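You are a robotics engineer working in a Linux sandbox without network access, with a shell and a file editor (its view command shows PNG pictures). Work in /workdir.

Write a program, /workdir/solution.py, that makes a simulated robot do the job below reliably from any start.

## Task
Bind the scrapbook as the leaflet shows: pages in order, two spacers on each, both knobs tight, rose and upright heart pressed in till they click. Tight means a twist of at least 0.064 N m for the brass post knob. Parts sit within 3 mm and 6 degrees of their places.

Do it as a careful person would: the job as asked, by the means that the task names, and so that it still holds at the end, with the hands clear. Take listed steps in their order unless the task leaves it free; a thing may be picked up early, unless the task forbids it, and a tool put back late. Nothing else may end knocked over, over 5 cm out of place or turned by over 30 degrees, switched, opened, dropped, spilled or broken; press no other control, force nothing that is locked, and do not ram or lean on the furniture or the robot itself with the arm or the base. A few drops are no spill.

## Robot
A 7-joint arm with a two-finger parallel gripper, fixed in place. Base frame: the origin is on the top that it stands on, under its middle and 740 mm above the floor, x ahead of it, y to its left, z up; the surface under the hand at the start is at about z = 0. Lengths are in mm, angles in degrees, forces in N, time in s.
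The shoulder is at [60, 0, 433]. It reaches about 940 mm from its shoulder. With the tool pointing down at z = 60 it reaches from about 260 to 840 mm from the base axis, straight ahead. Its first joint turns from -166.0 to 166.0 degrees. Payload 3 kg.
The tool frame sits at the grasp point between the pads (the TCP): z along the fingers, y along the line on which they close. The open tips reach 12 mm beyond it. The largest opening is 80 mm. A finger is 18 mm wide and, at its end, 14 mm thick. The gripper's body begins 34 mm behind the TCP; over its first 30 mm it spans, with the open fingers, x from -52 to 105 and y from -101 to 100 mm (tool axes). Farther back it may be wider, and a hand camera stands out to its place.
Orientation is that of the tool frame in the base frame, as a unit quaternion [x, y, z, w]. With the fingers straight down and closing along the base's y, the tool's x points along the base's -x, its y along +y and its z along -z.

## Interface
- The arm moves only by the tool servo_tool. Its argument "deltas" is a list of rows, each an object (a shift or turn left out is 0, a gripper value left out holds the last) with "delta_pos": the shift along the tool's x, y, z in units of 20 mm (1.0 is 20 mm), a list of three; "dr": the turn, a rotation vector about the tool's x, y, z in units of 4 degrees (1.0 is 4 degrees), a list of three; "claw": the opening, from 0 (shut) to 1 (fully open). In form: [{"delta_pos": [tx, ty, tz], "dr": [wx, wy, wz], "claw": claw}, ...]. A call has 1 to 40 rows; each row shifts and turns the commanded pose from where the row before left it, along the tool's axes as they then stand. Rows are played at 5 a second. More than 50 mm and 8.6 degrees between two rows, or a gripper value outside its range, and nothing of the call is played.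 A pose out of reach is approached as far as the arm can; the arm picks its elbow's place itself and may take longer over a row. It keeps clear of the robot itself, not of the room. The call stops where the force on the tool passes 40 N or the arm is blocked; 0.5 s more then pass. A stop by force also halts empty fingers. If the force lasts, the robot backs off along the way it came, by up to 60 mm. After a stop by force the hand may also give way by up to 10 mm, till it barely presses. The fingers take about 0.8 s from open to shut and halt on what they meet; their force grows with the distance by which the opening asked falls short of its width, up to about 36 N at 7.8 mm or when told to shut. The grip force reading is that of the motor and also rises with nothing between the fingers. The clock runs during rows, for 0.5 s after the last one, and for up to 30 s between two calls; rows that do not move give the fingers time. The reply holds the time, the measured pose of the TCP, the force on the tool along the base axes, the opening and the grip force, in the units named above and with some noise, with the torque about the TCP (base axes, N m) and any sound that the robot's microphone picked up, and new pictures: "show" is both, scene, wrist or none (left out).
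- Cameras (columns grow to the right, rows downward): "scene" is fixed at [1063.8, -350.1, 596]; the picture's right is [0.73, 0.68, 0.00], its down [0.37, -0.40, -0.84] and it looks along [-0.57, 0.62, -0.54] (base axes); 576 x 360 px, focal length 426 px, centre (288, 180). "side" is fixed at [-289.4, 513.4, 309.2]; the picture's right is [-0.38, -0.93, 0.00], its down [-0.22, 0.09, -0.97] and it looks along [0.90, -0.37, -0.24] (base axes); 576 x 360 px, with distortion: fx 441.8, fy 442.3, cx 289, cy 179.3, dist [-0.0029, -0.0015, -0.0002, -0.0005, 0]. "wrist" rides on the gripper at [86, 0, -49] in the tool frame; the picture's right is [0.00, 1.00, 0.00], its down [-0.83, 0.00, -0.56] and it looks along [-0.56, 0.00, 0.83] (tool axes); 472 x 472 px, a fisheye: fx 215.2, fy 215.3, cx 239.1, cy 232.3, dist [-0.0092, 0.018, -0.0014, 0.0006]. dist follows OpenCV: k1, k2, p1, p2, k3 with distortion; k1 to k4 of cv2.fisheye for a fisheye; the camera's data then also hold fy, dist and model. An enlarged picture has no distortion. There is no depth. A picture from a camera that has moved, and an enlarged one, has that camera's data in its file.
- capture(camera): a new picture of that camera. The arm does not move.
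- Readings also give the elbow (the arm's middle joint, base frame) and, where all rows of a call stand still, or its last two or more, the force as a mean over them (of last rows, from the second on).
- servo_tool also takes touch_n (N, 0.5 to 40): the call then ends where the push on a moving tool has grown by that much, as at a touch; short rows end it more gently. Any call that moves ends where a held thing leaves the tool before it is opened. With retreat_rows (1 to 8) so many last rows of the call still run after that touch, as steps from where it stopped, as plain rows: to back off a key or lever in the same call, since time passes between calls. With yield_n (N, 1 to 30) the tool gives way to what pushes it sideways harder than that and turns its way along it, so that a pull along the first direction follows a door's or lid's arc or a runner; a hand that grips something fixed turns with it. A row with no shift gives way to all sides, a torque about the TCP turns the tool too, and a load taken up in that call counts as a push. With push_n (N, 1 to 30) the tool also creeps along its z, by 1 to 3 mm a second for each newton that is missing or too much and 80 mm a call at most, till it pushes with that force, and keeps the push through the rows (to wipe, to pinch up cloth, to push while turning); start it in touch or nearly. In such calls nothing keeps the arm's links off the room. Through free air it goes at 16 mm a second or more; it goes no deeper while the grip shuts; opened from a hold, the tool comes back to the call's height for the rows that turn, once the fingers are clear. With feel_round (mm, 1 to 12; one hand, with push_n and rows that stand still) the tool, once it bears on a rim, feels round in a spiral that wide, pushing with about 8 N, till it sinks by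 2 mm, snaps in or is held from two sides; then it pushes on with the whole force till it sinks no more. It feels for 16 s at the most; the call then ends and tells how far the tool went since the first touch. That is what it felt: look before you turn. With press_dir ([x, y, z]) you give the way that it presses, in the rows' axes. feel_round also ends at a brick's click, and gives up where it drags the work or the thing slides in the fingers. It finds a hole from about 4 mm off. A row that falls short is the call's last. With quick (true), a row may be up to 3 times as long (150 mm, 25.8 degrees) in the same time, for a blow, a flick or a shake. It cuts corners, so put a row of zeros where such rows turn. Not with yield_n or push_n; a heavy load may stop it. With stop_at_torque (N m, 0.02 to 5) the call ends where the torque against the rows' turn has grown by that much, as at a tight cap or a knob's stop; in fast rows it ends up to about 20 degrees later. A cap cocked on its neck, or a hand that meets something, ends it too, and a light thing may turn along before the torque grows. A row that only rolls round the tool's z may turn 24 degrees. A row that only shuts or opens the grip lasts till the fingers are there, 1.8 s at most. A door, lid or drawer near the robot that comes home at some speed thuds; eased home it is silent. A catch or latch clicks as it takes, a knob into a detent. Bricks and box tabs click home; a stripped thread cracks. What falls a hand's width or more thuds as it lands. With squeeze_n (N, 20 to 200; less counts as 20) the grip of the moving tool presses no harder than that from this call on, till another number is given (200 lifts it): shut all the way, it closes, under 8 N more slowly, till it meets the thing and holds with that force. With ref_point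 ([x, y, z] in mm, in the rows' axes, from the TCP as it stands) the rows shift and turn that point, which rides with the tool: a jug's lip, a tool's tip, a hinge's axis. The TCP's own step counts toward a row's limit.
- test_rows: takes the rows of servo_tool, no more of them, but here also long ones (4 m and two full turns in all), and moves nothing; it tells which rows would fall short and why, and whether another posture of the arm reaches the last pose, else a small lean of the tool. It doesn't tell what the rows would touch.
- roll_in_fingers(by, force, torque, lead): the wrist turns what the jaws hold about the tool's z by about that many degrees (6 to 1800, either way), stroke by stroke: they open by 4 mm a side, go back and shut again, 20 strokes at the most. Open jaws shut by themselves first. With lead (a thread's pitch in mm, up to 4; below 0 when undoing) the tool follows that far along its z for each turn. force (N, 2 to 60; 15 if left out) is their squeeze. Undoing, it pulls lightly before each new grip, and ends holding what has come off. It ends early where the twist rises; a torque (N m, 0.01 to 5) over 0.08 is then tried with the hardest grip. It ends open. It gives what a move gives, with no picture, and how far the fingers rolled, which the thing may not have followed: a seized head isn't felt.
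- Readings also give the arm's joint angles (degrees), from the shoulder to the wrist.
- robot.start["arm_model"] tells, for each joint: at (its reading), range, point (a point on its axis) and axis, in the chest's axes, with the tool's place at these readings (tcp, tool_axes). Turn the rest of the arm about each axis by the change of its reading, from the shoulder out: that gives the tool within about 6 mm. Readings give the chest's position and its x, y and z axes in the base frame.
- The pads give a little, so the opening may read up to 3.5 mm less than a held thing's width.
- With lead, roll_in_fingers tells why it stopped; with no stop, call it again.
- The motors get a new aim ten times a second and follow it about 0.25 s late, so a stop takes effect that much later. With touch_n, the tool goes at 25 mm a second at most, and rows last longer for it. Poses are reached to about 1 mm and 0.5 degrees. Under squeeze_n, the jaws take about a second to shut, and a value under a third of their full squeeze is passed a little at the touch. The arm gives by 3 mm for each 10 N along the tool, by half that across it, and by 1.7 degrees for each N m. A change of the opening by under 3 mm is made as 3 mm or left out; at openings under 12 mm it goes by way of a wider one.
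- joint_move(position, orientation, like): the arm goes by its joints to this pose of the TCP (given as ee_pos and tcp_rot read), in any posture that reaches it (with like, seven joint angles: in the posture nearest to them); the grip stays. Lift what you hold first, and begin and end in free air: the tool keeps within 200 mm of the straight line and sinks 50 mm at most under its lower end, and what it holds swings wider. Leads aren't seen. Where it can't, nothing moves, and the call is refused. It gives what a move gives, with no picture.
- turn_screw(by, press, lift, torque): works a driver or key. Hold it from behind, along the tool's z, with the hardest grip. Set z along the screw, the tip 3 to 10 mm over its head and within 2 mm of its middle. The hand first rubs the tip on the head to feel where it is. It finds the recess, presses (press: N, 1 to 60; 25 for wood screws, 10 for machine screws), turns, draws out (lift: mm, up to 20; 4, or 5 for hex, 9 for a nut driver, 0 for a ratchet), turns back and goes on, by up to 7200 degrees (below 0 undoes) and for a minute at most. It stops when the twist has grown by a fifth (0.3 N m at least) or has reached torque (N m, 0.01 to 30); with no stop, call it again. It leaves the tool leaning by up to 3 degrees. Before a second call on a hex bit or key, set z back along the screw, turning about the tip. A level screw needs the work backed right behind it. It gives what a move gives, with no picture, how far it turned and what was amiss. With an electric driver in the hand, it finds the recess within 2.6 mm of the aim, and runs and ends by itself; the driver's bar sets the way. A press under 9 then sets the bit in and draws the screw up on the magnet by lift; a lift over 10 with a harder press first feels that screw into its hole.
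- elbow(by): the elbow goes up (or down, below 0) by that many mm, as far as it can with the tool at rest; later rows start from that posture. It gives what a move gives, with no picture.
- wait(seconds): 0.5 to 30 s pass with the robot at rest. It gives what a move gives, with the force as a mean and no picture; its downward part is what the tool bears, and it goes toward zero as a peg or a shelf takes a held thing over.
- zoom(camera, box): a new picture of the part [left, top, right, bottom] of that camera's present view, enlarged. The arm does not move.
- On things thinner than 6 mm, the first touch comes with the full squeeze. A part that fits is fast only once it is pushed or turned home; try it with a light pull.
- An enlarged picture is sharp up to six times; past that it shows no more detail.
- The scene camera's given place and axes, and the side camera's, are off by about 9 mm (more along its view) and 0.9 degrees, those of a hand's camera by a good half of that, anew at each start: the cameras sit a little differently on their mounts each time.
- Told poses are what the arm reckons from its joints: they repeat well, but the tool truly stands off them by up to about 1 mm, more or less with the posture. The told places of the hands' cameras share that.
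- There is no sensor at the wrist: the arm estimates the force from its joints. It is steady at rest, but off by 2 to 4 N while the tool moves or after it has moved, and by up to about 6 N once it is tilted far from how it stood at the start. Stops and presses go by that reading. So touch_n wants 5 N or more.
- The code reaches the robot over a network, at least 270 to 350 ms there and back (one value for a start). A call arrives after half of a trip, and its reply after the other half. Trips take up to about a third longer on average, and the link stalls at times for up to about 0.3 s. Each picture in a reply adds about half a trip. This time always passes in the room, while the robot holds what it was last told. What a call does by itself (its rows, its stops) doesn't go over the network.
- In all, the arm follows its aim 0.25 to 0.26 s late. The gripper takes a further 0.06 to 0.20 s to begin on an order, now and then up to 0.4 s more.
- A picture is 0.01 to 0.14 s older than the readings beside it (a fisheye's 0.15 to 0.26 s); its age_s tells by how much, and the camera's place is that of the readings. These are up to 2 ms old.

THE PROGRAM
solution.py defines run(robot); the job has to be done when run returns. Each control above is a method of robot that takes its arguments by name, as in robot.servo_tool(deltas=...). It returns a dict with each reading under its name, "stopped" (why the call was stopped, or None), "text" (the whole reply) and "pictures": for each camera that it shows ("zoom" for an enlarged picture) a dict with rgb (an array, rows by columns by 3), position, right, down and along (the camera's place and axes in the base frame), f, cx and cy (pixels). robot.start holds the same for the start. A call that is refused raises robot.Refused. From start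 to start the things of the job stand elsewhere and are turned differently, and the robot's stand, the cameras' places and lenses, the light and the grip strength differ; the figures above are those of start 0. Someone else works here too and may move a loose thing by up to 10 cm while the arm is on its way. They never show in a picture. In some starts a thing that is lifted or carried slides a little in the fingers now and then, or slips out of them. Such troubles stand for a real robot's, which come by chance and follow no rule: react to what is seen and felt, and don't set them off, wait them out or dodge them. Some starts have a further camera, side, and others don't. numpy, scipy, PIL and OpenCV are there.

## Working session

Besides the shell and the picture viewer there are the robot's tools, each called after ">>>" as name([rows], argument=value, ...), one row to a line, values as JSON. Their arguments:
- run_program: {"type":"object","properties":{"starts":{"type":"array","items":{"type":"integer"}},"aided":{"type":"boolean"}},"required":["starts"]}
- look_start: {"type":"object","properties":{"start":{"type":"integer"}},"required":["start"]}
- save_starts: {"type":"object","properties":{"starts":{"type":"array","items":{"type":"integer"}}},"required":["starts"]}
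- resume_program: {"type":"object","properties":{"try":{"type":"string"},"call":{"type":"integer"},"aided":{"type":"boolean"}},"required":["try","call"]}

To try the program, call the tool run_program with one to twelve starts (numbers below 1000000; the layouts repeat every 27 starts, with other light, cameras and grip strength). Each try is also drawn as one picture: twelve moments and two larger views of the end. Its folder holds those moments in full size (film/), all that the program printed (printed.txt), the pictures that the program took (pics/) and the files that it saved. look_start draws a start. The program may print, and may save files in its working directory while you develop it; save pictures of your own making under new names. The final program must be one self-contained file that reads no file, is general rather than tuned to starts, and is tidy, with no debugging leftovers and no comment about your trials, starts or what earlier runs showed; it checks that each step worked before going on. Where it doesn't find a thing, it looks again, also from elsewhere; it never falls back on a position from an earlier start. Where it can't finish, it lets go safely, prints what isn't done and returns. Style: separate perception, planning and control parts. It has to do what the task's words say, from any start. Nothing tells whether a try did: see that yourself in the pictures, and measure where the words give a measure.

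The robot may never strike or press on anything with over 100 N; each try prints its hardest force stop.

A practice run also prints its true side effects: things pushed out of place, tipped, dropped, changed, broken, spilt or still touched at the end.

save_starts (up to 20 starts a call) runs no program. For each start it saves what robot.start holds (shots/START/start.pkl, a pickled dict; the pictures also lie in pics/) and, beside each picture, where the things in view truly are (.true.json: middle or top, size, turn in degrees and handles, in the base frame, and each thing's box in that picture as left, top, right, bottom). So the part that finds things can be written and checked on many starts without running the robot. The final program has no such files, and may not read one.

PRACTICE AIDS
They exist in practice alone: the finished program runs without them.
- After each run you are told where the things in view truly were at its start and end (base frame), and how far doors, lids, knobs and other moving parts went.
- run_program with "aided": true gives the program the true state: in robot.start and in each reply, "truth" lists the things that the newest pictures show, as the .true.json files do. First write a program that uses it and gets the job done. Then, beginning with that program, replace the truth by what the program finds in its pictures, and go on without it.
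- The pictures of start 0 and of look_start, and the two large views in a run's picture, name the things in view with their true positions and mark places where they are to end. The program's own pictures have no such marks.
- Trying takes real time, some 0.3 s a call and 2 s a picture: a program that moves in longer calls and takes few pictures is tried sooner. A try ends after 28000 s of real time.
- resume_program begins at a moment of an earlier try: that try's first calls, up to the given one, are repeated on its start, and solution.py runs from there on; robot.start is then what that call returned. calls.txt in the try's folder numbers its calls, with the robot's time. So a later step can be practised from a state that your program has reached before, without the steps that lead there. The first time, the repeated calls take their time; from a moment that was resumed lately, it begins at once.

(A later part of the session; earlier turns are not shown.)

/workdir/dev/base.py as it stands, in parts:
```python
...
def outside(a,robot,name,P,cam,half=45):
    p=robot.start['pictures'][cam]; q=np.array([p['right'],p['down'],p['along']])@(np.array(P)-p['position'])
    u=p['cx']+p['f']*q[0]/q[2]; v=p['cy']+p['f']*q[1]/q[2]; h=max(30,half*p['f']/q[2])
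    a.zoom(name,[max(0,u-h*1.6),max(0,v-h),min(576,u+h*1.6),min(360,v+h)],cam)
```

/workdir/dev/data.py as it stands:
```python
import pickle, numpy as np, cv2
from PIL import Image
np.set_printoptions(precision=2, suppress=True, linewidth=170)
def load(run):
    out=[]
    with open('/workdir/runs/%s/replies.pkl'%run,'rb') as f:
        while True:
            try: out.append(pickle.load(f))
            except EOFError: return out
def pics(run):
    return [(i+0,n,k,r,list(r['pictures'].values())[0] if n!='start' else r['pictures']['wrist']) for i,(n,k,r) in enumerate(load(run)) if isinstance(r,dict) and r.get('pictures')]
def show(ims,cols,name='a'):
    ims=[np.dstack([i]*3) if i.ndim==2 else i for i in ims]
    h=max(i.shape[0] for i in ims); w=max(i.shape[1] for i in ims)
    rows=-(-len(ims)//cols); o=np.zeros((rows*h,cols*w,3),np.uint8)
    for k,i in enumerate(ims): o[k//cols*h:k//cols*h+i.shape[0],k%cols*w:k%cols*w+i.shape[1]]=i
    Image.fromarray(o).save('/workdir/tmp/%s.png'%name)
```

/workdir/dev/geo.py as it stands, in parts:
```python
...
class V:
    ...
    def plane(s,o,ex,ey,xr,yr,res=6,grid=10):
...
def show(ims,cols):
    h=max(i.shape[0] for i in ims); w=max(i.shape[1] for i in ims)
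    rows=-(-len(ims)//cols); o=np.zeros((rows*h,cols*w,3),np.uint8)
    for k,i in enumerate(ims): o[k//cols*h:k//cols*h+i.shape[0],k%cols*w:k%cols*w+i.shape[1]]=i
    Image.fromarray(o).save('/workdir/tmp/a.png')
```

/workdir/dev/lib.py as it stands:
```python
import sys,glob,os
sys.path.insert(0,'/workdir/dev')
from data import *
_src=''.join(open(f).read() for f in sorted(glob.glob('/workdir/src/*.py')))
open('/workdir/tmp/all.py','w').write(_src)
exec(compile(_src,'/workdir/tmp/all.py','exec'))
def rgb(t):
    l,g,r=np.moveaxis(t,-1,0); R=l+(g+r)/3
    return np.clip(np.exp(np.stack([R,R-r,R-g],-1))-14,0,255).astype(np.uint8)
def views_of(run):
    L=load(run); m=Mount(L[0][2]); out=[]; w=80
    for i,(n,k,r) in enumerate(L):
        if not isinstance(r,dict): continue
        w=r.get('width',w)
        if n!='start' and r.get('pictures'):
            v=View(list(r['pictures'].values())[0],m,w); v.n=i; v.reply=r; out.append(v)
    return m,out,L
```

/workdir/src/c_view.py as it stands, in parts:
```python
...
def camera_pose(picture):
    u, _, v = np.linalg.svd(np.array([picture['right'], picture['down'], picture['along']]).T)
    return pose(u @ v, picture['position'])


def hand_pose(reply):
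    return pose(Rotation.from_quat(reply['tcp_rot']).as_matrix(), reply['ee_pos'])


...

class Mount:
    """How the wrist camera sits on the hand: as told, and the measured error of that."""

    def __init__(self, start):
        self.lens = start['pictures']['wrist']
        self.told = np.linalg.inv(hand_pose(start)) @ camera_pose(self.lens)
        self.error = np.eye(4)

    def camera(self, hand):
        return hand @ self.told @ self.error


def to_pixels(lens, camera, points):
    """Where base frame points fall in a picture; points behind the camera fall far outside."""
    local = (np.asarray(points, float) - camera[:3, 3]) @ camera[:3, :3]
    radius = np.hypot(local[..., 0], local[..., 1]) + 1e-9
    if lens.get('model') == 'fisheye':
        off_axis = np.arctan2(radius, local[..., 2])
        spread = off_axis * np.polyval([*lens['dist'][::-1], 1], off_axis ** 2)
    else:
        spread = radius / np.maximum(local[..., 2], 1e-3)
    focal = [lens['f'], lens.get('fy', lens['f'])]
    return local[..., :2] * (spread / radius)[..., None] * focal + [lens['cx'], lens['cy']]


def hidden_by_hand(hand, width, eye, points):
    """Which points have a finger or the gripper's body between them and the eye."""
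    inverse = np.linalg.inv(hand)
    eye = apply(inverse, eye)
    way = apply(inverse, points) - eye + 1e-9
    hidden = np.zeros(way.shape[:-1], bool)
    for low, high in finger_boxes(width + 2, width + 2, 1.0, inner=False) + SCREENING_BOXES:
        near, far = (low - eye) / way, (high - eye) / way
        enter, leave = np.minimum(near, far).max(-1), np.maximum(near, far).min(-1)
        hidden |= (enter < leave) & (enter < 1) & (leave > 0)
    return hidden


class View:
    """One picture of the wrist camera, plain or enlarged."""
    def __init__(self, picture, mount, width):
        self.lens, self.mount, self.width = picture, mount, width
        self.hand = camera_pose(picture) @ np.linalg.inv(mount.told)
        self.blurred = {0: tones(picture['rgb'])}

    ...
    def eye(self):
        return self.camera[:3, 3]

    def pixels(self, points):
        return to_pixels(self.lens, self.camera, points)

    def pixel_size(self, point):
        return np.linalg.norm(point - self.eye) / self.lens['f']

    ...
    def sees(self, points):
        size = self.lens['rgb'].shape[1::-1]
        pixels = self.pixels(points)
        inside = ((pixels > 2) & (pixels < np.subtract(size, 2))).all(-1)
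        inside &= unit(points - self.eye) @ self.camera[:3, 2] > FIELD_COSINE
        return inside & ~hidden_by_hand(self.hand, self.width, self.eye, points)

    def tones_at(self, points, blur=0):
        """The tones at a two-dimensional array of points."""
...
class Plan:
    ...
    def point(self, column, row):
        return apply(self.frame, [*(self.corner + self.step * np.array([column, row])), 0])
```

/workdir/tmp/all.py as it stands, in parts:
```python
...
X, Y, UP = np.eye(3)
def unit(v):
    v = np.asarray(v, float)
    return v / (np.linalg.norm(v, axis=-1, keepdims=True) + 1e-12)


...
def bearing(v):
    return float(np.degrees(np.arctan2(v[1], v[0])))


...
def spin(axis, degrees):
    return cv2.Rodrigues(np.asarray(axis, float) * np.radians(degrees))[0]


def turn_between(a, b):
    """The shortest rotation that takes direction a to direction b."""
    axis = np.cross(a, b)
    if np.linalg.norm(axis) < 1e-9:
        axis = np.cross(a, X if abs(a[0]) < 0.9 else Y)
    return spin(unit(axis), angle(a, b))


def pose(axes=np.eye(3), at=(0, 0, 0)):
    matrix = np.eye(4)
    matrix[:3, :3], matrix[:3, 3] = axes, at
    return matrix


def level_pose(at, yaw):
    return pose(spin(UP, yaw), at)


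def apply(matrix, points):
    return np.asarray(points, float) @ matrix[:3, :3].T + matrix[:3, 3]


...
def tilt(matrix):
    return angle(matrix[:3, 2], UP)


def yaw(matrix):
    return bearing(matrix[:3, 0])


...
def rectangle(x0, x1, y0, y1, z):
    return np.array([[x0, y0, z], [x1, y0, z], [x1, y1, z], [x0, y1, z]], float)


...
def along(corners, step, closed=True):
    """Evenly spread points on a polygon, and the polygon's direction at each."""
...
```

View /workdir/tmp/a.png

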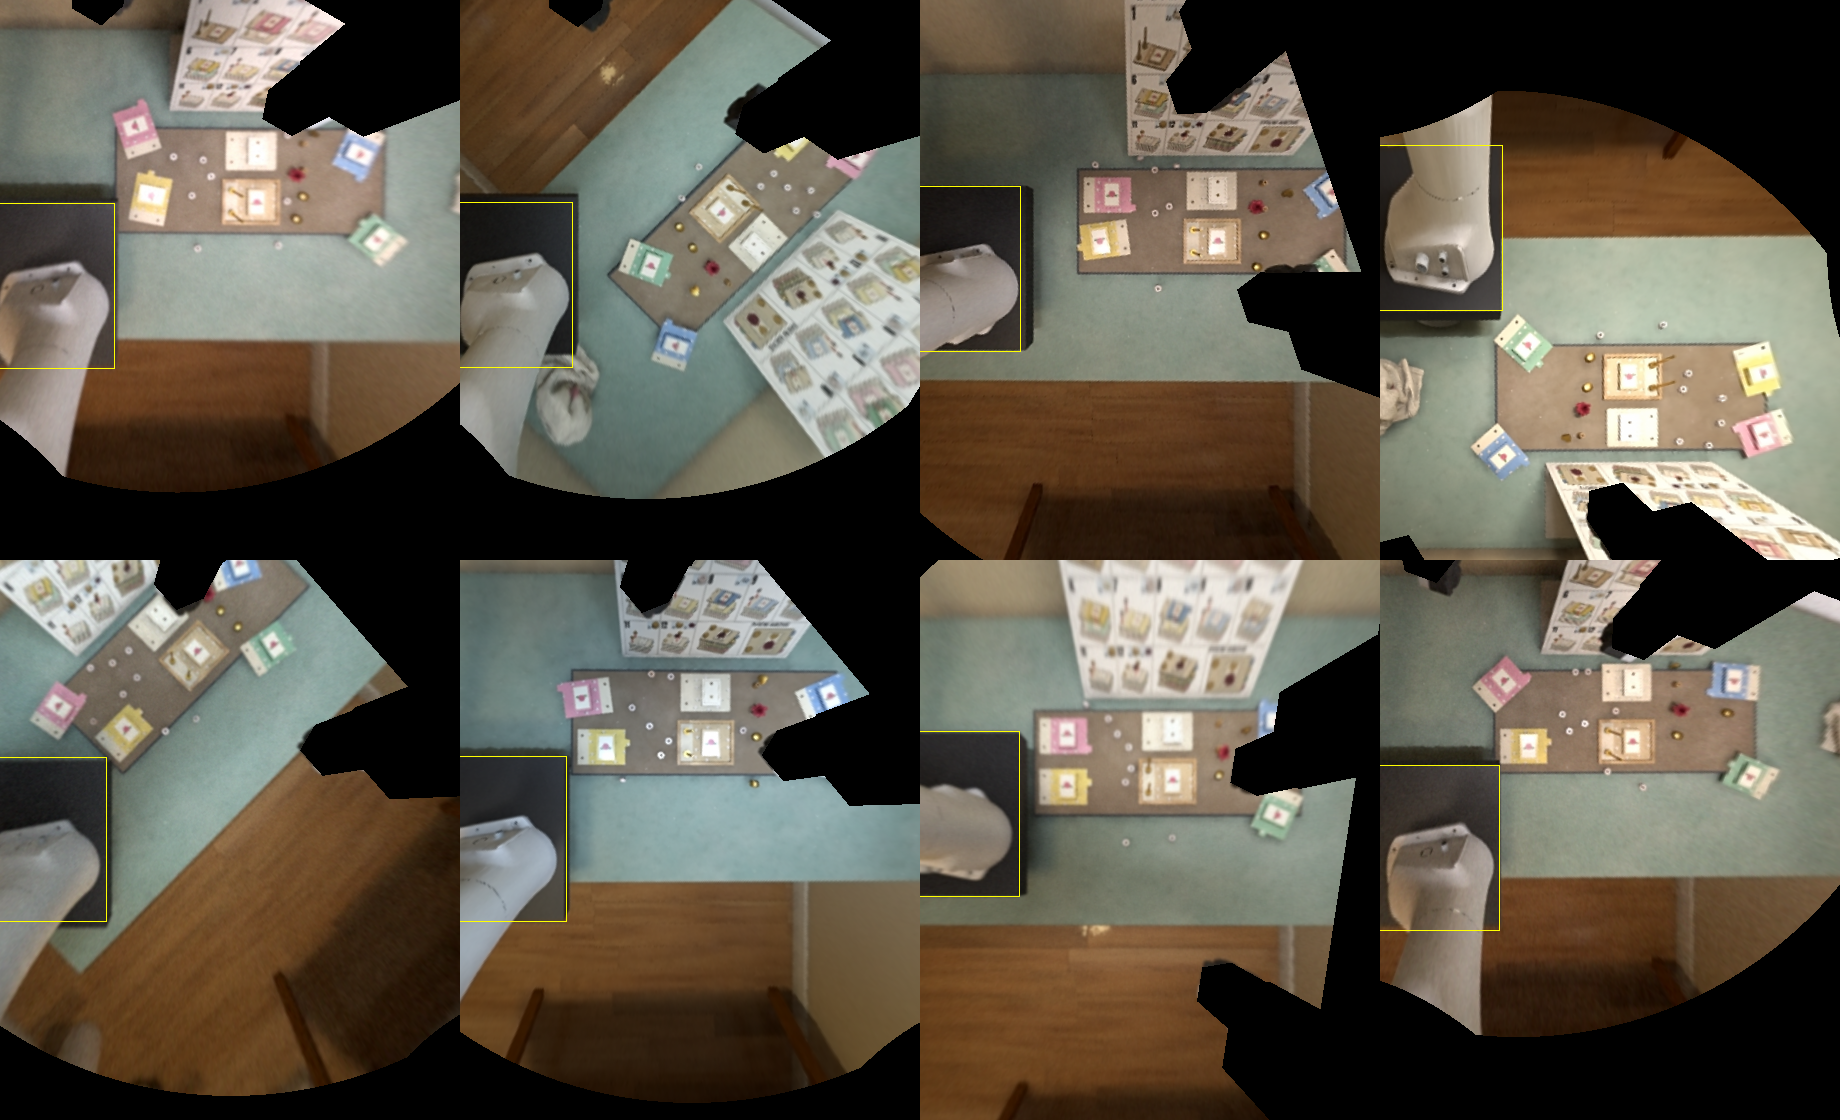

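```bash
cd /workdir/dev && python -c "
from lib import *
for s in range(0,20,3):
    st=pickle.load(open('/workdir/shots/%d/start.pkl'%s,'rb')); m=Mount(st); print(s,m.told[:3,3],np.round(Rotation.from_matrix(m.told[:3,:3]).as_euler('xyz',degrees=True),2), m.lens['f'],m.lens['cx'],m.lens['cy'])
"; python -c "
from geo import *
import os; os.chdir('/workdir/runs')
a=V('006_start4/c3').plane([522,195,15],[1,0,0],[0,1,0],(-30,125),(-62,62),res=6)
b=V('006_start4/c3').plane([522,195,23],[1,0,0],[0,1,0],(-30,125),(-62,62),res=6)
show([a,b],2)
"
```

```text
0 [ 86.2   0.3 -49. ] [-34.22   0.04  90.12] 215.2 239.1 232.3
3 [ 86.3   -0.57 -49.  ] [-34.2   -0.03  89.92] 215.2 239.1 232.3
6 [ 85.3   -0.27 -49.1 ] [-34.2    0.01  89.98] 215.2 239.1 232.3
9 [ 85.5   -0.13 -49.  ] [-34.22   0.04  90.  ] 215.2 239.1 232.3
12 [ 85.5  -0.2 -49.1] [-34.21  -0.    90.1 ] 215.2 239.1 232.3
15 [ 85.5   0.1 -49.1] [-34.14   0.06  90.13] 215.2 239.1 232.3
18 [ 86.6  -0.1 -48.8] [-34.3   -0.01  90.01] 215.2 239.1 232.3
```

View /workdir/tmp/a.png

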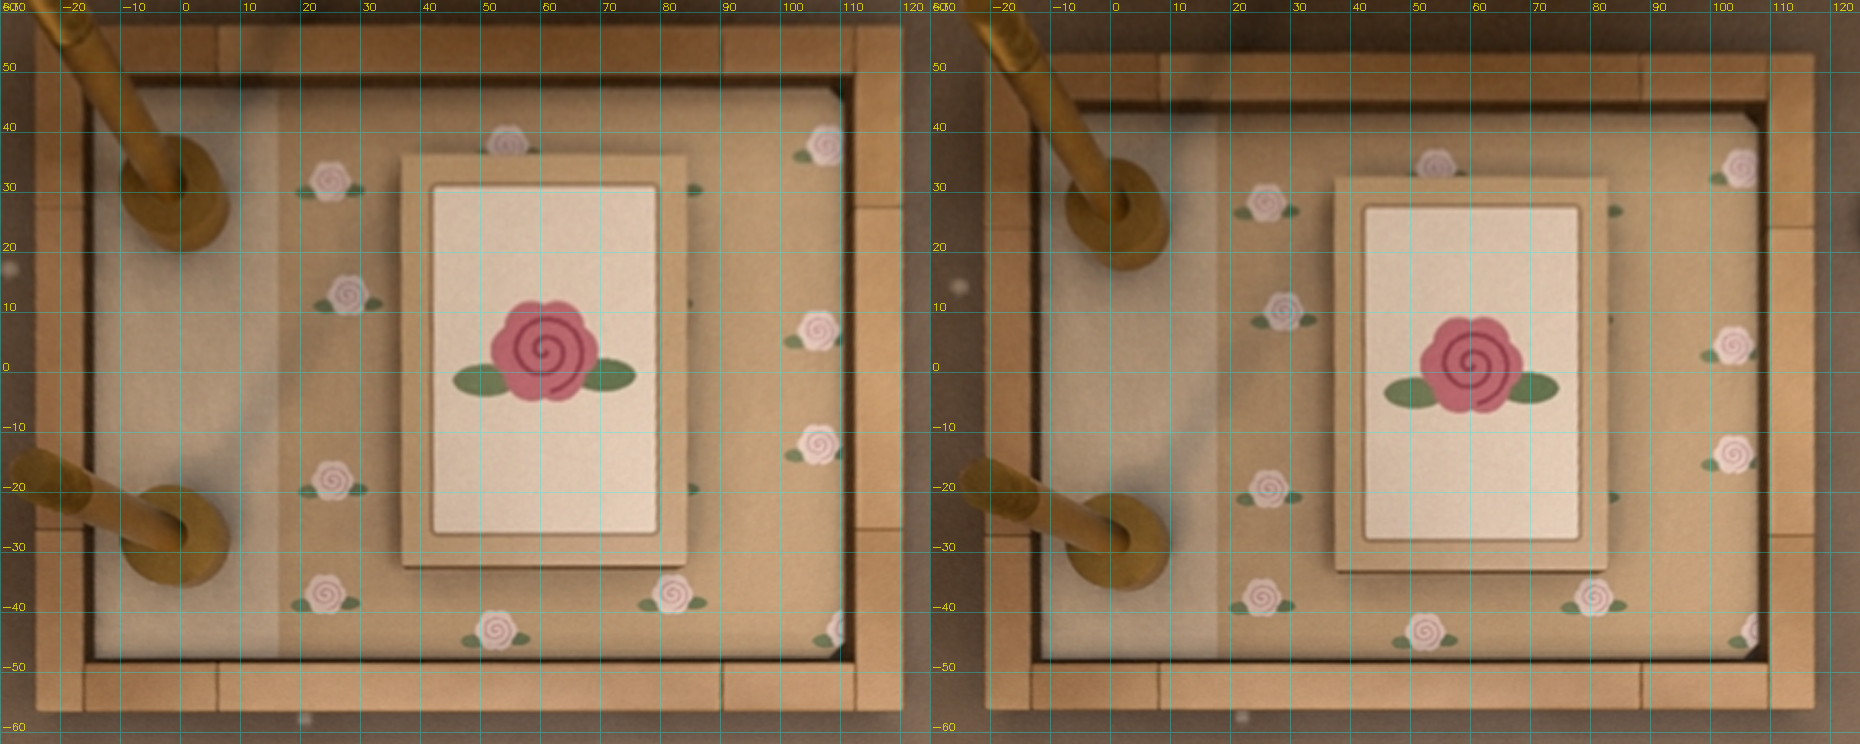

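```bash
cd /workdir/dev && python -c "
from lib import *
for s in (0,3,6,13):
    L=load('011_start%d'%s); last=L[0][2]; print(s,Mount(last).told[:3,3])
    for n,k,r in L[1:]:
        if 'ee_pos' in r: last=r
        if r.get('pictures'):
            t=np.linalg.inv(hand_pose(last))@camera_pose(r['pictures']['wrist']); print('   ',t[:3,3],np.round(Rotation.from_matrix(t[:3,:3]).as_euler('xyz',degrees=True),2))
print(L[3][2]['text']); print({k:v for k,v in L[2][2].items() if k not in('truth','text')})
"
```

```text
0 [ 86.2   0.3 -49. ]
    [ 85.85   0.58 -49.06] [-34.15   0.09  90.27]
    [ 86.03   0.2  -49.26] [-34.39  -0.01  90.15]
    [ 85.78   0.88 -49.13] [-34.24  -0.07  90.12]
    [ 86.34   0.95 -47.74] [-34.24  -0.15  90.12]
3 [ 86.3   -0.57 -49.  ]
    [ 86.14  -0.3  -48.78] [-34.1   -0.09  89.92]
    [ 86.7    0.29 -49.09] [-34.31   0.06  90.2 ]
    [ 86.31   0.51 -48.78] [-34.3   -0.11  89.91]
    [ 86.41   0.8  -48.75] [-34.21  -0.17  89.93]
6 [ 85.3   -0.27 -49.1 ]
    [ 85.41  -0.3  -48.68] [-34.16   0.08  90.15]
    [ 86.26   0.07 -48.15] [-34.25   0.04  90.16]
    [ 86.25   0.39 -48.68] [-34.18  -0.29  90.06]
    [ 86.53   0.18 -48.92] [-34.15  -0.26  90.02]
13 [ 85.6    0.53 -48.8 ]
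    [ 85.29   0.56 -49.26] [-34.19  -0.04  90.22]
    [ 85.79   0.43 -48.82] [-34.34  -0.11  90.2 ]
    [ 85.7    0.09 -48.85] [-34.23  -0.19  90.1 ]
    [ 85.66  -0.01 -49.48] [-34.22  -0.23  90.04]
taken
{'stopped': None, 'time': 3.3, 'ee_pos': [155.8, 422.2, 450.4], 'tcp_rot': [-0.553, 0.792, -0.147, -0.213], 'wrist_force': [-2.0, -0.1, -2.9], 'torque': [0.02, -0.12, 0.42], 'width': 80.0, 'grasp_force': 0.1, 'joint angles': [80.3, -1.5, -4.6, 115.0, 3.0, 96.3, 5.5], 'elbow': [79.1, 72.0, 751.1], "joints allow a turn about the tool's z of": [110.0, -210.0], 'chest position': [0.2, -0.0, 433.0], 'chest axes': [[1.0, 0.0, 0.0], [0.0, 1.0, 0.0], [0.0, 0.0, 1.0]], 'pictures': {}}
```

```bash
cd /workdir/dev && cat base.py | head -70; python -c "
from lib import *
import glob
for f in sorted(glob.glob('/workdir/runs/006_start4/*.pkl')+glob.glob('/workdir/runs/009_start4/*.pkl')):
    d=pickle.load(open(f,'rb'))
    r=d.get('r') or d
    if f.endswith('c0.pkl'): print(d.keys())
    try:
        t=np.linalg.inv(hand_pose(r))@camera_pose(d['pic']); print(f[-8:],t[:3,3],np.round(Rotation.from_matrix(t[:3,:3]).as_euler('xyz',degrees=True),2))
    except Exception as e: pass
"
```

```text
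import numpy as np, pickle, os
from scipy.spatial.transform import Rotation as Rot
np.set_printoptions(precision=2, suppress=True, linewidth=160)
def down(yaw, pitch=0.0, roll=0.0):
    """camera side (tool x) points to heading yaw"""
    c,s=np.cos(np.radians(yaw)),np.sin(np.radians(yaw))
    R=np.array([[c,s,0],[s,-c,0],[0,0,-1.]])
    return R@Rot.from_euler('yx',[pitch,roll],degrees=True).as_matrix()
class A:
    def __init__(s,robot):
        s.r=robot; s.take(robot.start); s.n=0; s.log=[]
    def take(s,r):
        s.last=r
        if 'ee_pos' in r:
            s.p=np.array(r['ee_pos'],float); s.R=Rot.from_quat(r['tcp_rot']).as_matrix(); s.st=r
        return r
    def rows(s,p,R,step=40,turn=8,claw=None,n=None):
        rv=Rot.from_matrix(s.R.T@R).as_rotvec(degrees=True)
        d=np.array(p,float)-s.p
        n=n or int(max(1,np.ceil(np.linalg.norm(d)/step),np.ceil(np.linalg.norm(rv)/turn)))
        out=[]; Rc=s.R.copy(); dR=Rot.from_rotvec(rv/n,degrees=True).as_matrix()
        for i in range(n):
            row={'delta_pos':(Rc.T@d/n/20).tolist(),'dr':(rv/n/4).tolist()}
            if claw is not None: row['claw']=claw
            out.append(row); Rc=Rc@dR
        return out
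    def go(s,p,R=None,step=40,claw=None,still=0,**k):
        R=s.R if R is None else R
        r=s.take(s.r.servo_tool(deltas=s.rows(p,R,step,claw=claw)+[{'delta_pos':[0,0,0]}]*still,**k))
        print('go',np.array(p,float),'err',s.p-p,Rot.from_matrix(R.T@s.R).as_rotvec(degrees=True),r['stopped'],r['joint angles'],'F',r['wrist_force'],'w',r['width'],'t',r['time'])
        return r
    def grip(s,claw,**k):
        r=s.take(s.r.servo_tool(deltas=[{'claw':claw}],**k)); print('grip',claw,r['width'],r['grasp_force'],r['wrist_force'],r['stopped'],r['time']); return r
    def save(s,name,r,cam):
        pickle.dump({'pic':r['pictures'][cam],'p':s.p,'R':s.R,'truth':r.get('truth'),'st':{k:v for k,v in s.st.items() if k not in('pictures','scene','wrist','side')}},open(name+'.pkl','wb'))
        return r['pictures'][cam]
    def cap(s,name,cam='wrist'):
        return s.save(name,s.r.capture(camera=cam),cam)
    def zoom(s,name,box,cam='wrist'):
        return s.save(name,s.r.zoom(camera=cam,box=[int(round(b)) for b in box]),'zoom')
    def zoomat(s,name,P,half=40):
        Rc=s.R@np.array([[0,-0.829,-0.559],[1,0,0],[0,-0.559,0.829]]); pc=s.p+s.R@[86,0,-49]
        v=Rc.T@(np.array(P)-pc); r=np.hypot(v[0],v[1]); th=np.arctan2(r,v[2])
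        u=239.1+215.2*th*v[0]/r; w=232.3+215.3*th*v[1]/r
        return s.zoom(name,[u-half,w-half,u+half,w+half])
class B(A):
    def __init__(s,robot):
        A.__init__(s,robot); s.cp,s.cR=s.p.copy(),s.R.copy()
    def sync(s): s.cp,s.cR=s.p.copy(),s.R.copy()
    def say(s,tag,r):
        print(tag,'|',' ; '.join(l for l in r['text'].split('\n') if not l.startswith(('chest','elbow','joint a'))))
    def go(s,p,R=None,step=40,claw=None,still=0,quiet=True,**k):
        R=s.cR if R is None else R; p=np.array(p,float)
        mp,mR=s.p,s.R; s.p,s.R=s.cp,s.cR
        rows=s.rows(p,R,step,claw=claw)+[{'delta_pos':[0,0,0]}]*still
        r=s.take(s.r.servo_tool(deltas=rows,**k))
        s.cp,s.cR=p,R
        if r['stopped'] or 'push_n' in k or 'yield_n' in k: s.sync()
        if r['stopped'] or k or not quiet: s.say('go %s %s'%(p,k),r)
        return r
    def exact(s,p,R=None):
        p=np.array(p,float); s.go(p,R); e=[]
        for i in range(4):
            e.append(np.round(s.p-p,1).tolist())
            if np.linalg.norm((s.p-p)[:2])<0.35: break
            s.go(s.cp+(p-s.p)*0.8)
        print('exact',p,e)
    def to(s,p,R=None,z=135):
        s.go([*s.cp[:2],max(z,s.cp[2])]); s.go([p[0],p[1],z],R)
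    def hand(s,name,box=(179,255,299,375)): s.zoom(name,box)
dict_keys(['pic', 'p', 'R', 'truth', 'st'])
```

```bash
cd /workdir/dev && python -c "
from lib import *
import glob
for f in sorted(glob.glob('/workdir/runs/006_start4/*.pkl')+glob.glob('/workdir/runs/009_start4/*.pkl')):
    d=pickle.load(open(f,'rb'))
    t=np.linalg.inv(pose(d['R'],d['p']))@camera_pose(d['pic']); print(f[-8:],t[:3,3],np.round(Rotation.from_matrix(t[:3,:3]).as_euler('xyz',degrees=True),2), d['p'], round(bearing(d['R'][:,0])))
print(Mount(pickle.load(open('/workdir/shots/4/start.pkl','rb'))).told[:3,3])
"
```

```text
4/c0.pkl [ 85.4    0.   -48.83] [-34.31   0.06  90.04] [604.6 211.2 164.6] 180
4/c1.pkl [ 85.4    0.23 -49.44] [-34.19   0.08  90.01] [527.4 210.  123.7] 180
4/c2.pkl [ 85.48  -0.51 -48.98] [-34.39  -0.02  90.08] [582.3 222.4 159.3] -135
4/c3.pkl [ 86.06  -0.78 -49.14] [-34.19  -0.06  90.02] [570.  227.8 158.3] -90
4/c4.pkl [ 85.98  -0.32 -49.07] [-34.29   0.01  90.1 ] [569.9 262.6 149.4] -90
4/c5.pkl [ 85.81  -0.63 -49.21] [-34.19  -0.06  90.04] [569.9 191.5 158.6] -90
4/c6.pkl [ 86.12  -0.42 -48.93] [-34.23  -0.05  90.06] [558.2 221.4 160. ] -45
4/c7.pkl [ 86.5    0.02 -48.97] [-34.12  -0.13  90.05] [552.2 211.  158.2] 0
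4/c8.pkl [ 86.5   -0.25 -48.87] [-34.11  -0.05  89.94] [528.9 209.8 227.4] 0
4/c9.pkl [ 86.67   0.17 -48.7 ] [-34.22  -0.13  90.03] [552.8 174.  154.2] 0
cov0.pkl [ 86.4   -0.05 -49.07] [-34.11  -0.15  89.96] [501.4 321.4 170.1] 0
cov1.pkl [ 86.03  -0.38 -49.22] [-34.28  -0.06  90.03] [570.7 292.4 134.8] -90
4/h0.pkl [ 85.92  -0.74 -49.39] [-34.27  -0.06  90.05] [690.2 398.  120.6] -90
4/h1.pkl [ 85.66  -0.74 -48.94] [-34.29  -0.03  90.02] [689.5 303.7  46. ] -90
4/h2.pkl [ 86.3   -0.   -48.76] [-34.17  -0.11  90.03] [703.8 325.5  54.7] 0
4/h3.pkl [ 86.36   0.74 -49.15] [-34.21   0.07  90.03] [690.3 324.5  54.9] 87
4/k0.pkl [ 85.91  -0.93 -48.93] [-34.3   -0.09  89.93] [685.4 287.5 120.2] -90
4/k1.pkl [ 85.83  -0.64 -48.82] [-34.32  -0.09  89.96] [684.5 194.4  45.6] -90
4/r0.pkl [ 85.97  -0.62 -48.88] [-34.25  -0.12  89.95] [699.6 348.6 124.6] -90
4/r1.pkl [ 85.44  -0.52 -48.66] [-34.24  -0.03  90.04] [699.2 255.   51.6] -90
/kn0.pkl [ 85.4    0.   -48.83] [-34.31   0.01  89.96] [697.4 154.6  25.5] 180
/kn1.pkl [ 85.5    0.1  -48.83] [-34.31   0.12  89.99] [522.3 223.1  95.8] 180
/kn2.pkl [ 85.3   0.2 -49.2] [-34.23   0.09  89.97] [522.  222.8  89.7] 180
/kn3.pkl [ 85.46  -0.25 -49.08] [-34.22  -0.02  89.99] [521.8 222.3  88.1] -118
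/kn4.pkl [ 86.26   0.38 -49.  ] [-34.15   0.06  89.98] [521.  221.2  84.4] 61
/kn5.pkl [ 85.41   0.24 -48.91] [-34.32   0.07  90.01] [521.8 222.1  82.8] 175
/pg0.pkl [ 85.1   -0.37 -49.2 ] [-34.24   0.23  89.95] [320.1 311.8 109.8] 180
/pg1.pkl [ 85.5    0.1  -49.03] [-34.32   0.04  90.05] [582.3 195.2  96.1] 180
/pg2.pkl [ 85.4    0.   -49.19] [-34.18   0.05  90.  ] [582.6 195.6  82.2] 180
/pg3.pkl [ 85.4  -0.1 -49.3] [-34.26   0.02  89.97] [582.6 195.9  40.2] 180
/ro0.pkl [ 85.67  -0.55 -49.18] [-34.23  -0.08  89.99] [699.2 274.9  40.4] -90
/ro1.pkl [ 86.87  -0.73 -48.98] [-34.29  -0.1   90.08] [698.5 276.   90.1] -90
/ro2.pkl [ 86.04  -0.62 -48.96] [-34.35  -0.02  90.01] [582.4 309.5  50.5] -90
/ro3.pkl [ 85.87  -0.75 -49.18] [-34.26  -0.05  90.01] [582.4 310.   41.8] -90
/ro4.pkl [ 85.79  -0.55 -49.07] [-34.22  -0.09  90.  ] [583.3 309.9  41.1] -90
/ro5.pkl [ 85.84  -0.9  -49.06] [-34.25  -0.    90.04] [581.5 307.5  90. ] -90
/sp0.pkl [ 85.5  -0.1 -49. ] [-34.24   0.1   90.01] [446.6 202.2  24.6] 180
/sp1.pkl [ 85.5  -0.1 -49. ] [-34.22   0.02  89.99] [521.8 167.2  93.3] 180
/sp2.pkl [ 85.7   -0.1  -49.03] [-34.33   0.11  89.99] [521.4 166.2  48.5] 180
/sp3.pkl [ 85.5  -0.1 -49.1] [-34.22   0.12  89.99] [521.4 166.3  48.7] 180
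[ 85.3    0.1  -48.93]
```

```bash
cd /workdir && python - <<'EOF'
import re
s=open('src/c_view.py').read()
a=s.index('class Mount:'); b=s.index('def to_pixels')
s=s[:a]+'''class Mount:
    """How the wrist camera sits on the hand, with the measured error of the told place."""

    def __init__(self, lens):
        self.lens, self.error = lens, np.eye(4)

    def camera(self, hand):
        return hand @ CAMERA_ON_HAND @ self.error


'''+s[b:]
s=s.replace("np.linalg.inv(mount.told)","np.linalg.inv(CAMERA_ON_HAND)")
open('src/c_view.py','w').write(s)
s=open('dev/lib.py').read()
s=s.replace("Mount(L[0][2])","Mount(L[0][2]['pictures']['wrist'])")
s+='''
def old(name,m):
    d=pickle.load(open('/workdir/runs/%s.pkl'%name,'rb')); v=View(d['pic'],m,d['st'].get('width',80)); v.truth=d.get('truth'); return v
def mount4():
    m=Mount(pickle.load(open('/workdir/shots/4/start.pkl','rb'))['pictures']['wrist'])
    m.error=pose(Rotation.from_rotvec([0.489,0.165,-0.039],degrees=True).as_matrix(),[-0.45,-1.99,9.45]); return m
def draw(view,shape,place,scale=1,im=None,colour=(0,255,255),text=None):
    im=cv2.resize(view.lens['rgb'],None,fx=scale,fy=scale,interpolation=cv2.INTER_CUBIC) if im is None else im
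    P=apply(place,shape.edges_seen_from(apply(np.linalg.inv(place),view.eye))[:,:3]); P=P[view.sees(P)]
    for u,v in view.pixels(P)*scale:
        cv2.circle(im,(int(u*16-8),int(v*16-8)),12,colour,-1,cv2.LINE_AA,4)
    if text: cv2.putText(im,text,(3,14),0,.45,(255,255,0))
    return im
def brief(p):
    return '%s tilt %.1f yaw %.1f'%(np.round(p[:3,3],1),tilt(p),yaw(p))
'''
open('dev/lib.py','w').write(s)
EOF
cat > src/b_kit.py <<'EOF'


# ======================================================================================
# Measures of the hand and of the kit
# ======================================================================================

def box(x0, x1, y0, y1, z0, z1):
    return np.array([x0, y0, z0], float), np.array([x1, y1, z1], float)


CAMERA_ON_HAND = pose(spin(UP, 90) @ spin(X, -34.2), (86, 0, -49))
FIELD_COSINE = np.cos(np.radians(63))
SCREENING_BOXES = [box(-24, 26, -103, 103, -62, -32)]


def finger_boxes(narrow, wide, margin):
    """The room that both fingers take up between two openings, in the tool's axes."""
    boxes = []
    for half, thick, back, front in ((9, 14, -9, 12), (10, 27, -34, -7)):
        x, outer = half + margin, wide / 2 + thick + margin
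        boxes += [box(-x, x, narrow / 2, outer, back, front + margin),
                  box(-x, x, -outer, -narrow / 2, back, front + margin)]
    return boxes


# How the tones (light, gold, red) drop from the inside of an edge to its outside.
ANY, LIGHTER, GOLDEN = np.zeros(3), np.array([1.0, 0, 0]), np.array([0, 1.5, 0])


def edges(corners, step, cue=ANY, closed=True, foot=False):
    """Rows of point, direction, surface normal and cue along a counter-clockwise polygon.

    The polygon lies on a top face, or at the foot of a wall.
    """
    points, ways = along(corners, step, closed)
    normals = np.cross(ways, UP) if foot else np.tile(UP, (len(points), 1))
    return np.c_[points, ways, normals, np.tile(cue, (len(points), 1))]


def turned(rows, matrix):
    """Edge rows moved by a pose."""
    axes = matrix[:3, :3].T
    return np.c_[apply(matrix, rows[:, :3]), rows[:, 3:6] @ axes, rows[:, 6:9] @ axes, rows[:, 9:]]


class Shape:
    """What a thing looks like: edges on its faces, and the outlines of convex bodies."""

    def __init__(self, marks=(), bodies=(), cue=ANY, step=1.2):
        self.marks = np.vstack([np.zeros((0, 12)), *marks])
        self.bodies, self.cue, self.step = bodies, cue, step

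    def edges_seen_from(self, eye):
        facing = np.sum(unit(eye - self.marks[:, :3]) * self.marks[:, 6:9], axis=1) > 0.2
        rows = [self.marks[facing]]
        for body in self.bodies:
            local = (body - eye) @ turn_between(UP, unit(eye - body.mean(0)))
            hull = cv2.convexHull((local[:, :2] / -local[:, 2:] * 1000).astype(np.float32),
                                  clockwise=False, returnPoints=False)
            corners = body[hull[:, 0]]
            rays = unit(corners - eye)
            points, ways = along(corners, 0.1)
            spans = np.linalg.norm(np.cross(ways, rays.mean(0)), axis=1).cumsum() * 0.1
            picked = np.searchsorted(spans, np.arange(self.step / 2, spans[-1], self.step))
            rows.append(np.c_[points[picked], ways[picked], np.zeros((len(picked), 3)),
                              np.tile(self.cue, (len(picked), 1))])
        return np.vstack(rows)
EOF
sed -i 's/finger_boxes(width + 2, width + 2, 1.0, inner=False)/finger_boxes(width + 2, width + 2, 1.5)/' src/c_view.py
cat > src/d_fit.py <<'EOF'


def find_edges(shape, place, view, reach):
    """Searches the picture across each of the shape's edges, up to reach mm to either side.

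    Gives the edge points, the direction searched, how far off the edge was found, and how
    distinct it is (0 to 1).
    """
    rows = turned(shape.edges_seen_from(apply(np.linalg.inv(place), view.eye)), place)
    rows = rows[view.sees(rows[:, :3])]
    if not len(rows):
        return np.zeros((0, 8))
    points, cues = rows[:, :3], rows[:, 9:]
    across = unit(np.cross(rows[:, 3:6], view.eye - points))
    pixel = view.pixel_size(place[:3, 3])
    spacing = max(0.6 * pixel, reach / 9)
    count = max(3, int(round(reach / spacing)))
    offsets = np.arange(-count - 3, count + 4) * spacing
    blur = 0.75 * 2 ** max(0, int(round(np.log2(spacing / pixel))))
    profile = view.tones_at(points[:, None] + offsets[:, None] * across[:, None], blur)
    drop = profile[:, :-4] - profile[:, 4:]
    strength = np.where(cues.any(1)[:, None], np.maximum(np.sum(drop * cues[:, None], -1), 0),
                        np.linalg.norm(drop * [1.0, 1.2, 1.2], axis=-1))
    before, here, after = strength[:, :-2], strength[:, 1:-1], strength[:, 2:]
    offsets = offsets[3:-3]
    distinct = here ** 2 / (here ** 2 + FAINT_EDGE ** 2) * ((here >= before) & (here > after))
    best = np.argmax(distinct * here ** 0.3 * np.exp(-(offsets / offsets[-1]) ** 2), axis=1)
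    before, here, after, distinct = (a[np.arange(len(best)), best]
                                     for a in (before, here, after, distinct))
    between = np.clip((after - before) / (2 * (2 * here - before - after) + 1e-9), -0.5, 0.5)
    return np.c_[points, across, offsets[best] + between * spacing, distinct]


FAINT_EDGE = 0.07


def moved(place, twist):
    """A pose after a small shift (mm) and a turn (rad) about its own origin."""
    return pose(cv2.Rodrigues(twist[3:])[0] @ place[:3, :3], place[:3, 3] + twist[:3])


def twist_between(a, b):
    return np.r_[b[:3, 3] - a[:3, 3], cv2.Rodrigues(b[:3, :3] @ a[:3, :3].T)[0][:, 0]]


def slopes(found, about):
    """How the edge offsets change with a twist about a point."""
    return np.c_[found[:, 3:6], np.cross(found[:, :3] - about, found[:, 3:6])]


def solve(slope, offsets, weights, scale, stiffness, pull):
    """Robust least squares, with springs that pull the unknowns towards given values."""
    step = np.zeros(slope.shape[1])
    for _ in range(4):
        weight = weights / (1 + ((offsets - slope @ step) / scale) ** 2) / (0.3 + scale) ** 2
        step = np.linalg.solve(slope.T @ (slope * weight[:, None]) + stiffness,
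                               slope.T @ (weight * offsets) + stiffness @ pull)
    return step


def springs(shift, turn, axes=np.eye(3)):
    """Stiffness for a pose known to within so many mm and degrees along the given axes."""
    stiffness = np.zeros((6, 6))
    stiffness[:3, :3] = axes @ np.diag(np.ones(3) / np.square(shift)) @ axes.T
    stiffness[3:, 3:] = axes @ np.diag(np.ones(3) / np.radians(turn) ** 2) @ axes.T
    return stiffness


LOOSE = springs(6, 20)


def agreement(shape, place, views, search=find_edges):
    """The share of the shape's edges that the pictures bear out."""
    found = np.vstack([search(shape, place, view, 1.0) for view in views])
    slack = max(0.4, 1.3 * max(view.pixel_size(place[:3, 3]) for view in views))
    return float(np.sum(found[:, 7] * np.exp(-(found[:, 6] / slack) ** 2)) / max(len(found), 20))


def fit(shape, place, views, reaches, stiffness=LOOSE, anchor=None, search=find_edges):
    """Moves a pose till the shape lies on what the views show; springs tie it to the anchor."""
    for reach in reaches:
        found = np.vstack([search(shape, place, view, reach) for view in views])
        pull = np.zeros(6) if anchor is None else twist_between(place, anchor)
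        place = moved(place, solve(slopes(found, place[:3, 3]), found[:, 6], found[:, 7],
                                   reach / 3, stiffness, pull))
    return place


def calibrate(mount, shape, place, views, reaches):
    """Finds the camera's error on its mount together with the pose of a thing that lies level."""
    level = level_pose(place[:3, 3], yaw(place))
    stiffness = np.zeros((12, 12))
    stiffness[:6, :6], stiffness[6:, 6:] = springs((30, 30, 0.1), (0.03, 0.03, 10)), springs(8, 1)
    for reach in reaches:
        rows, slope = [], []
        for view in views:
            found = find_edges(shape, place, view, reach)
            by_camera = -slopes(found, view.eye) @ np.kron(np.eye(2), view.camera[:3, :3])
            rows.append(found)
            slope.append(np.c_[slopes(found, place[:3, 3]), by_camera])
        found = np.vstack(rows)
        pull = np.r_[twist_between(place, level), twist_between(mount.error, np.eye(4))]
        step = solve(np.vstack(slope), found[:, 6], found[:, 7], reach / 3, stiffness, pull)
        place = moved(place, step[:6])
        mount.error = mount.error @ moved(np.eye(4), step[6:])
    return place
EOF
cd dev && cat > m1.py <<'EOF'
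from lib import *
m=mount4()
V=[old('006_start4/c%d'%i,m) for i in range(10)]
fam={'card':edges(rectangle(42.2,77.8,-27.8,27.8,12),3,LIGHTER),
'block':edges(rectangle(37,83,-33,33,12),3),
'outer':edges(rectangle(-24,120,-57,57,4),4),
'inner':edges(rectangle(-16,112,-49,49,4),4,-LIGHTER),
'spine':edges([[16,-46,4],[16,46,4]],3,closed=False),
}
sh=Shape(fam.values())
P=level_pose([522,195,11],0)
P=calibrate(m,sh,P,V,(3,2,1.5,1,1,1)); print(brief(P),twist_between(np.eye(4),m.error)*[1,1,1,57.3,57.3,57.3],agreement(sh,P,V))
def family_report(fam,P,V,reach=1.0):
  for n,rows in fam.items():
    f=np.vstack([find_edges(Shape([rows]),P,v,reach) for v in V])
    loc=apply(np.linalg.inv(P),f[:,:3]); ac=f[:,3:6]@P[:3,:3]
    out=[]
    for name,sel in (('+x',ac[:,0]>.5),('-x',ac[:,0]<-.5),('+y',ac[:,1]>.5),('-y',ac[:,1]<-.5)):
        out.append(sel*ac[:,0 if 'x' in name else 1])
    A=np.c_[np.array(out).T,ac[:,2]]
    st=solve(A,f[:,6],f[:,7],0.2,np.eye(5)*1e-2,np.zeros(5)); r=f[:,6]-A@st
    print(n,'d(+x,-x,+y,-y,z)',st,'res',np.median(abs(r)).round(2),'distinct',f[:,7].mean().round(2))
family_report(fam,P,V)
show([draw(v,sh,P) for v in V[:8]],4)
EOF
python m1.py
```

```text
[522.2 194.9  11.3] tilt 0.0 yaw 0.1 [-0.42 -1.44  9.39  0.74  0.18 -0.08] 0.7404774740391379
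card d(+x,-x,+y,-y,z) [-0.18  0.22 -0.31  0.28 -0.92] res 0.1 distinct 0.9
block d(+x,-x,+y,-y,z) [-0.17  0.07 -0.12  0.2  -1.31] res 0.1 distinct 0.86
outer d(+x,-x,+y,-y,z) [-0.45  0.32 -0.38  0.35  1.31] res 0.14 distinct 0.94
inner d(+x,-x,+y,-y,z) [-0.27  0.2  -0.26  0.18  1.07] res 0.13 distinct 0.95
spine d(+x,-x,+y,-y,z) [ 0.03  0.    0.    0.   -0.91] res 0.14 distinct 0.87
```

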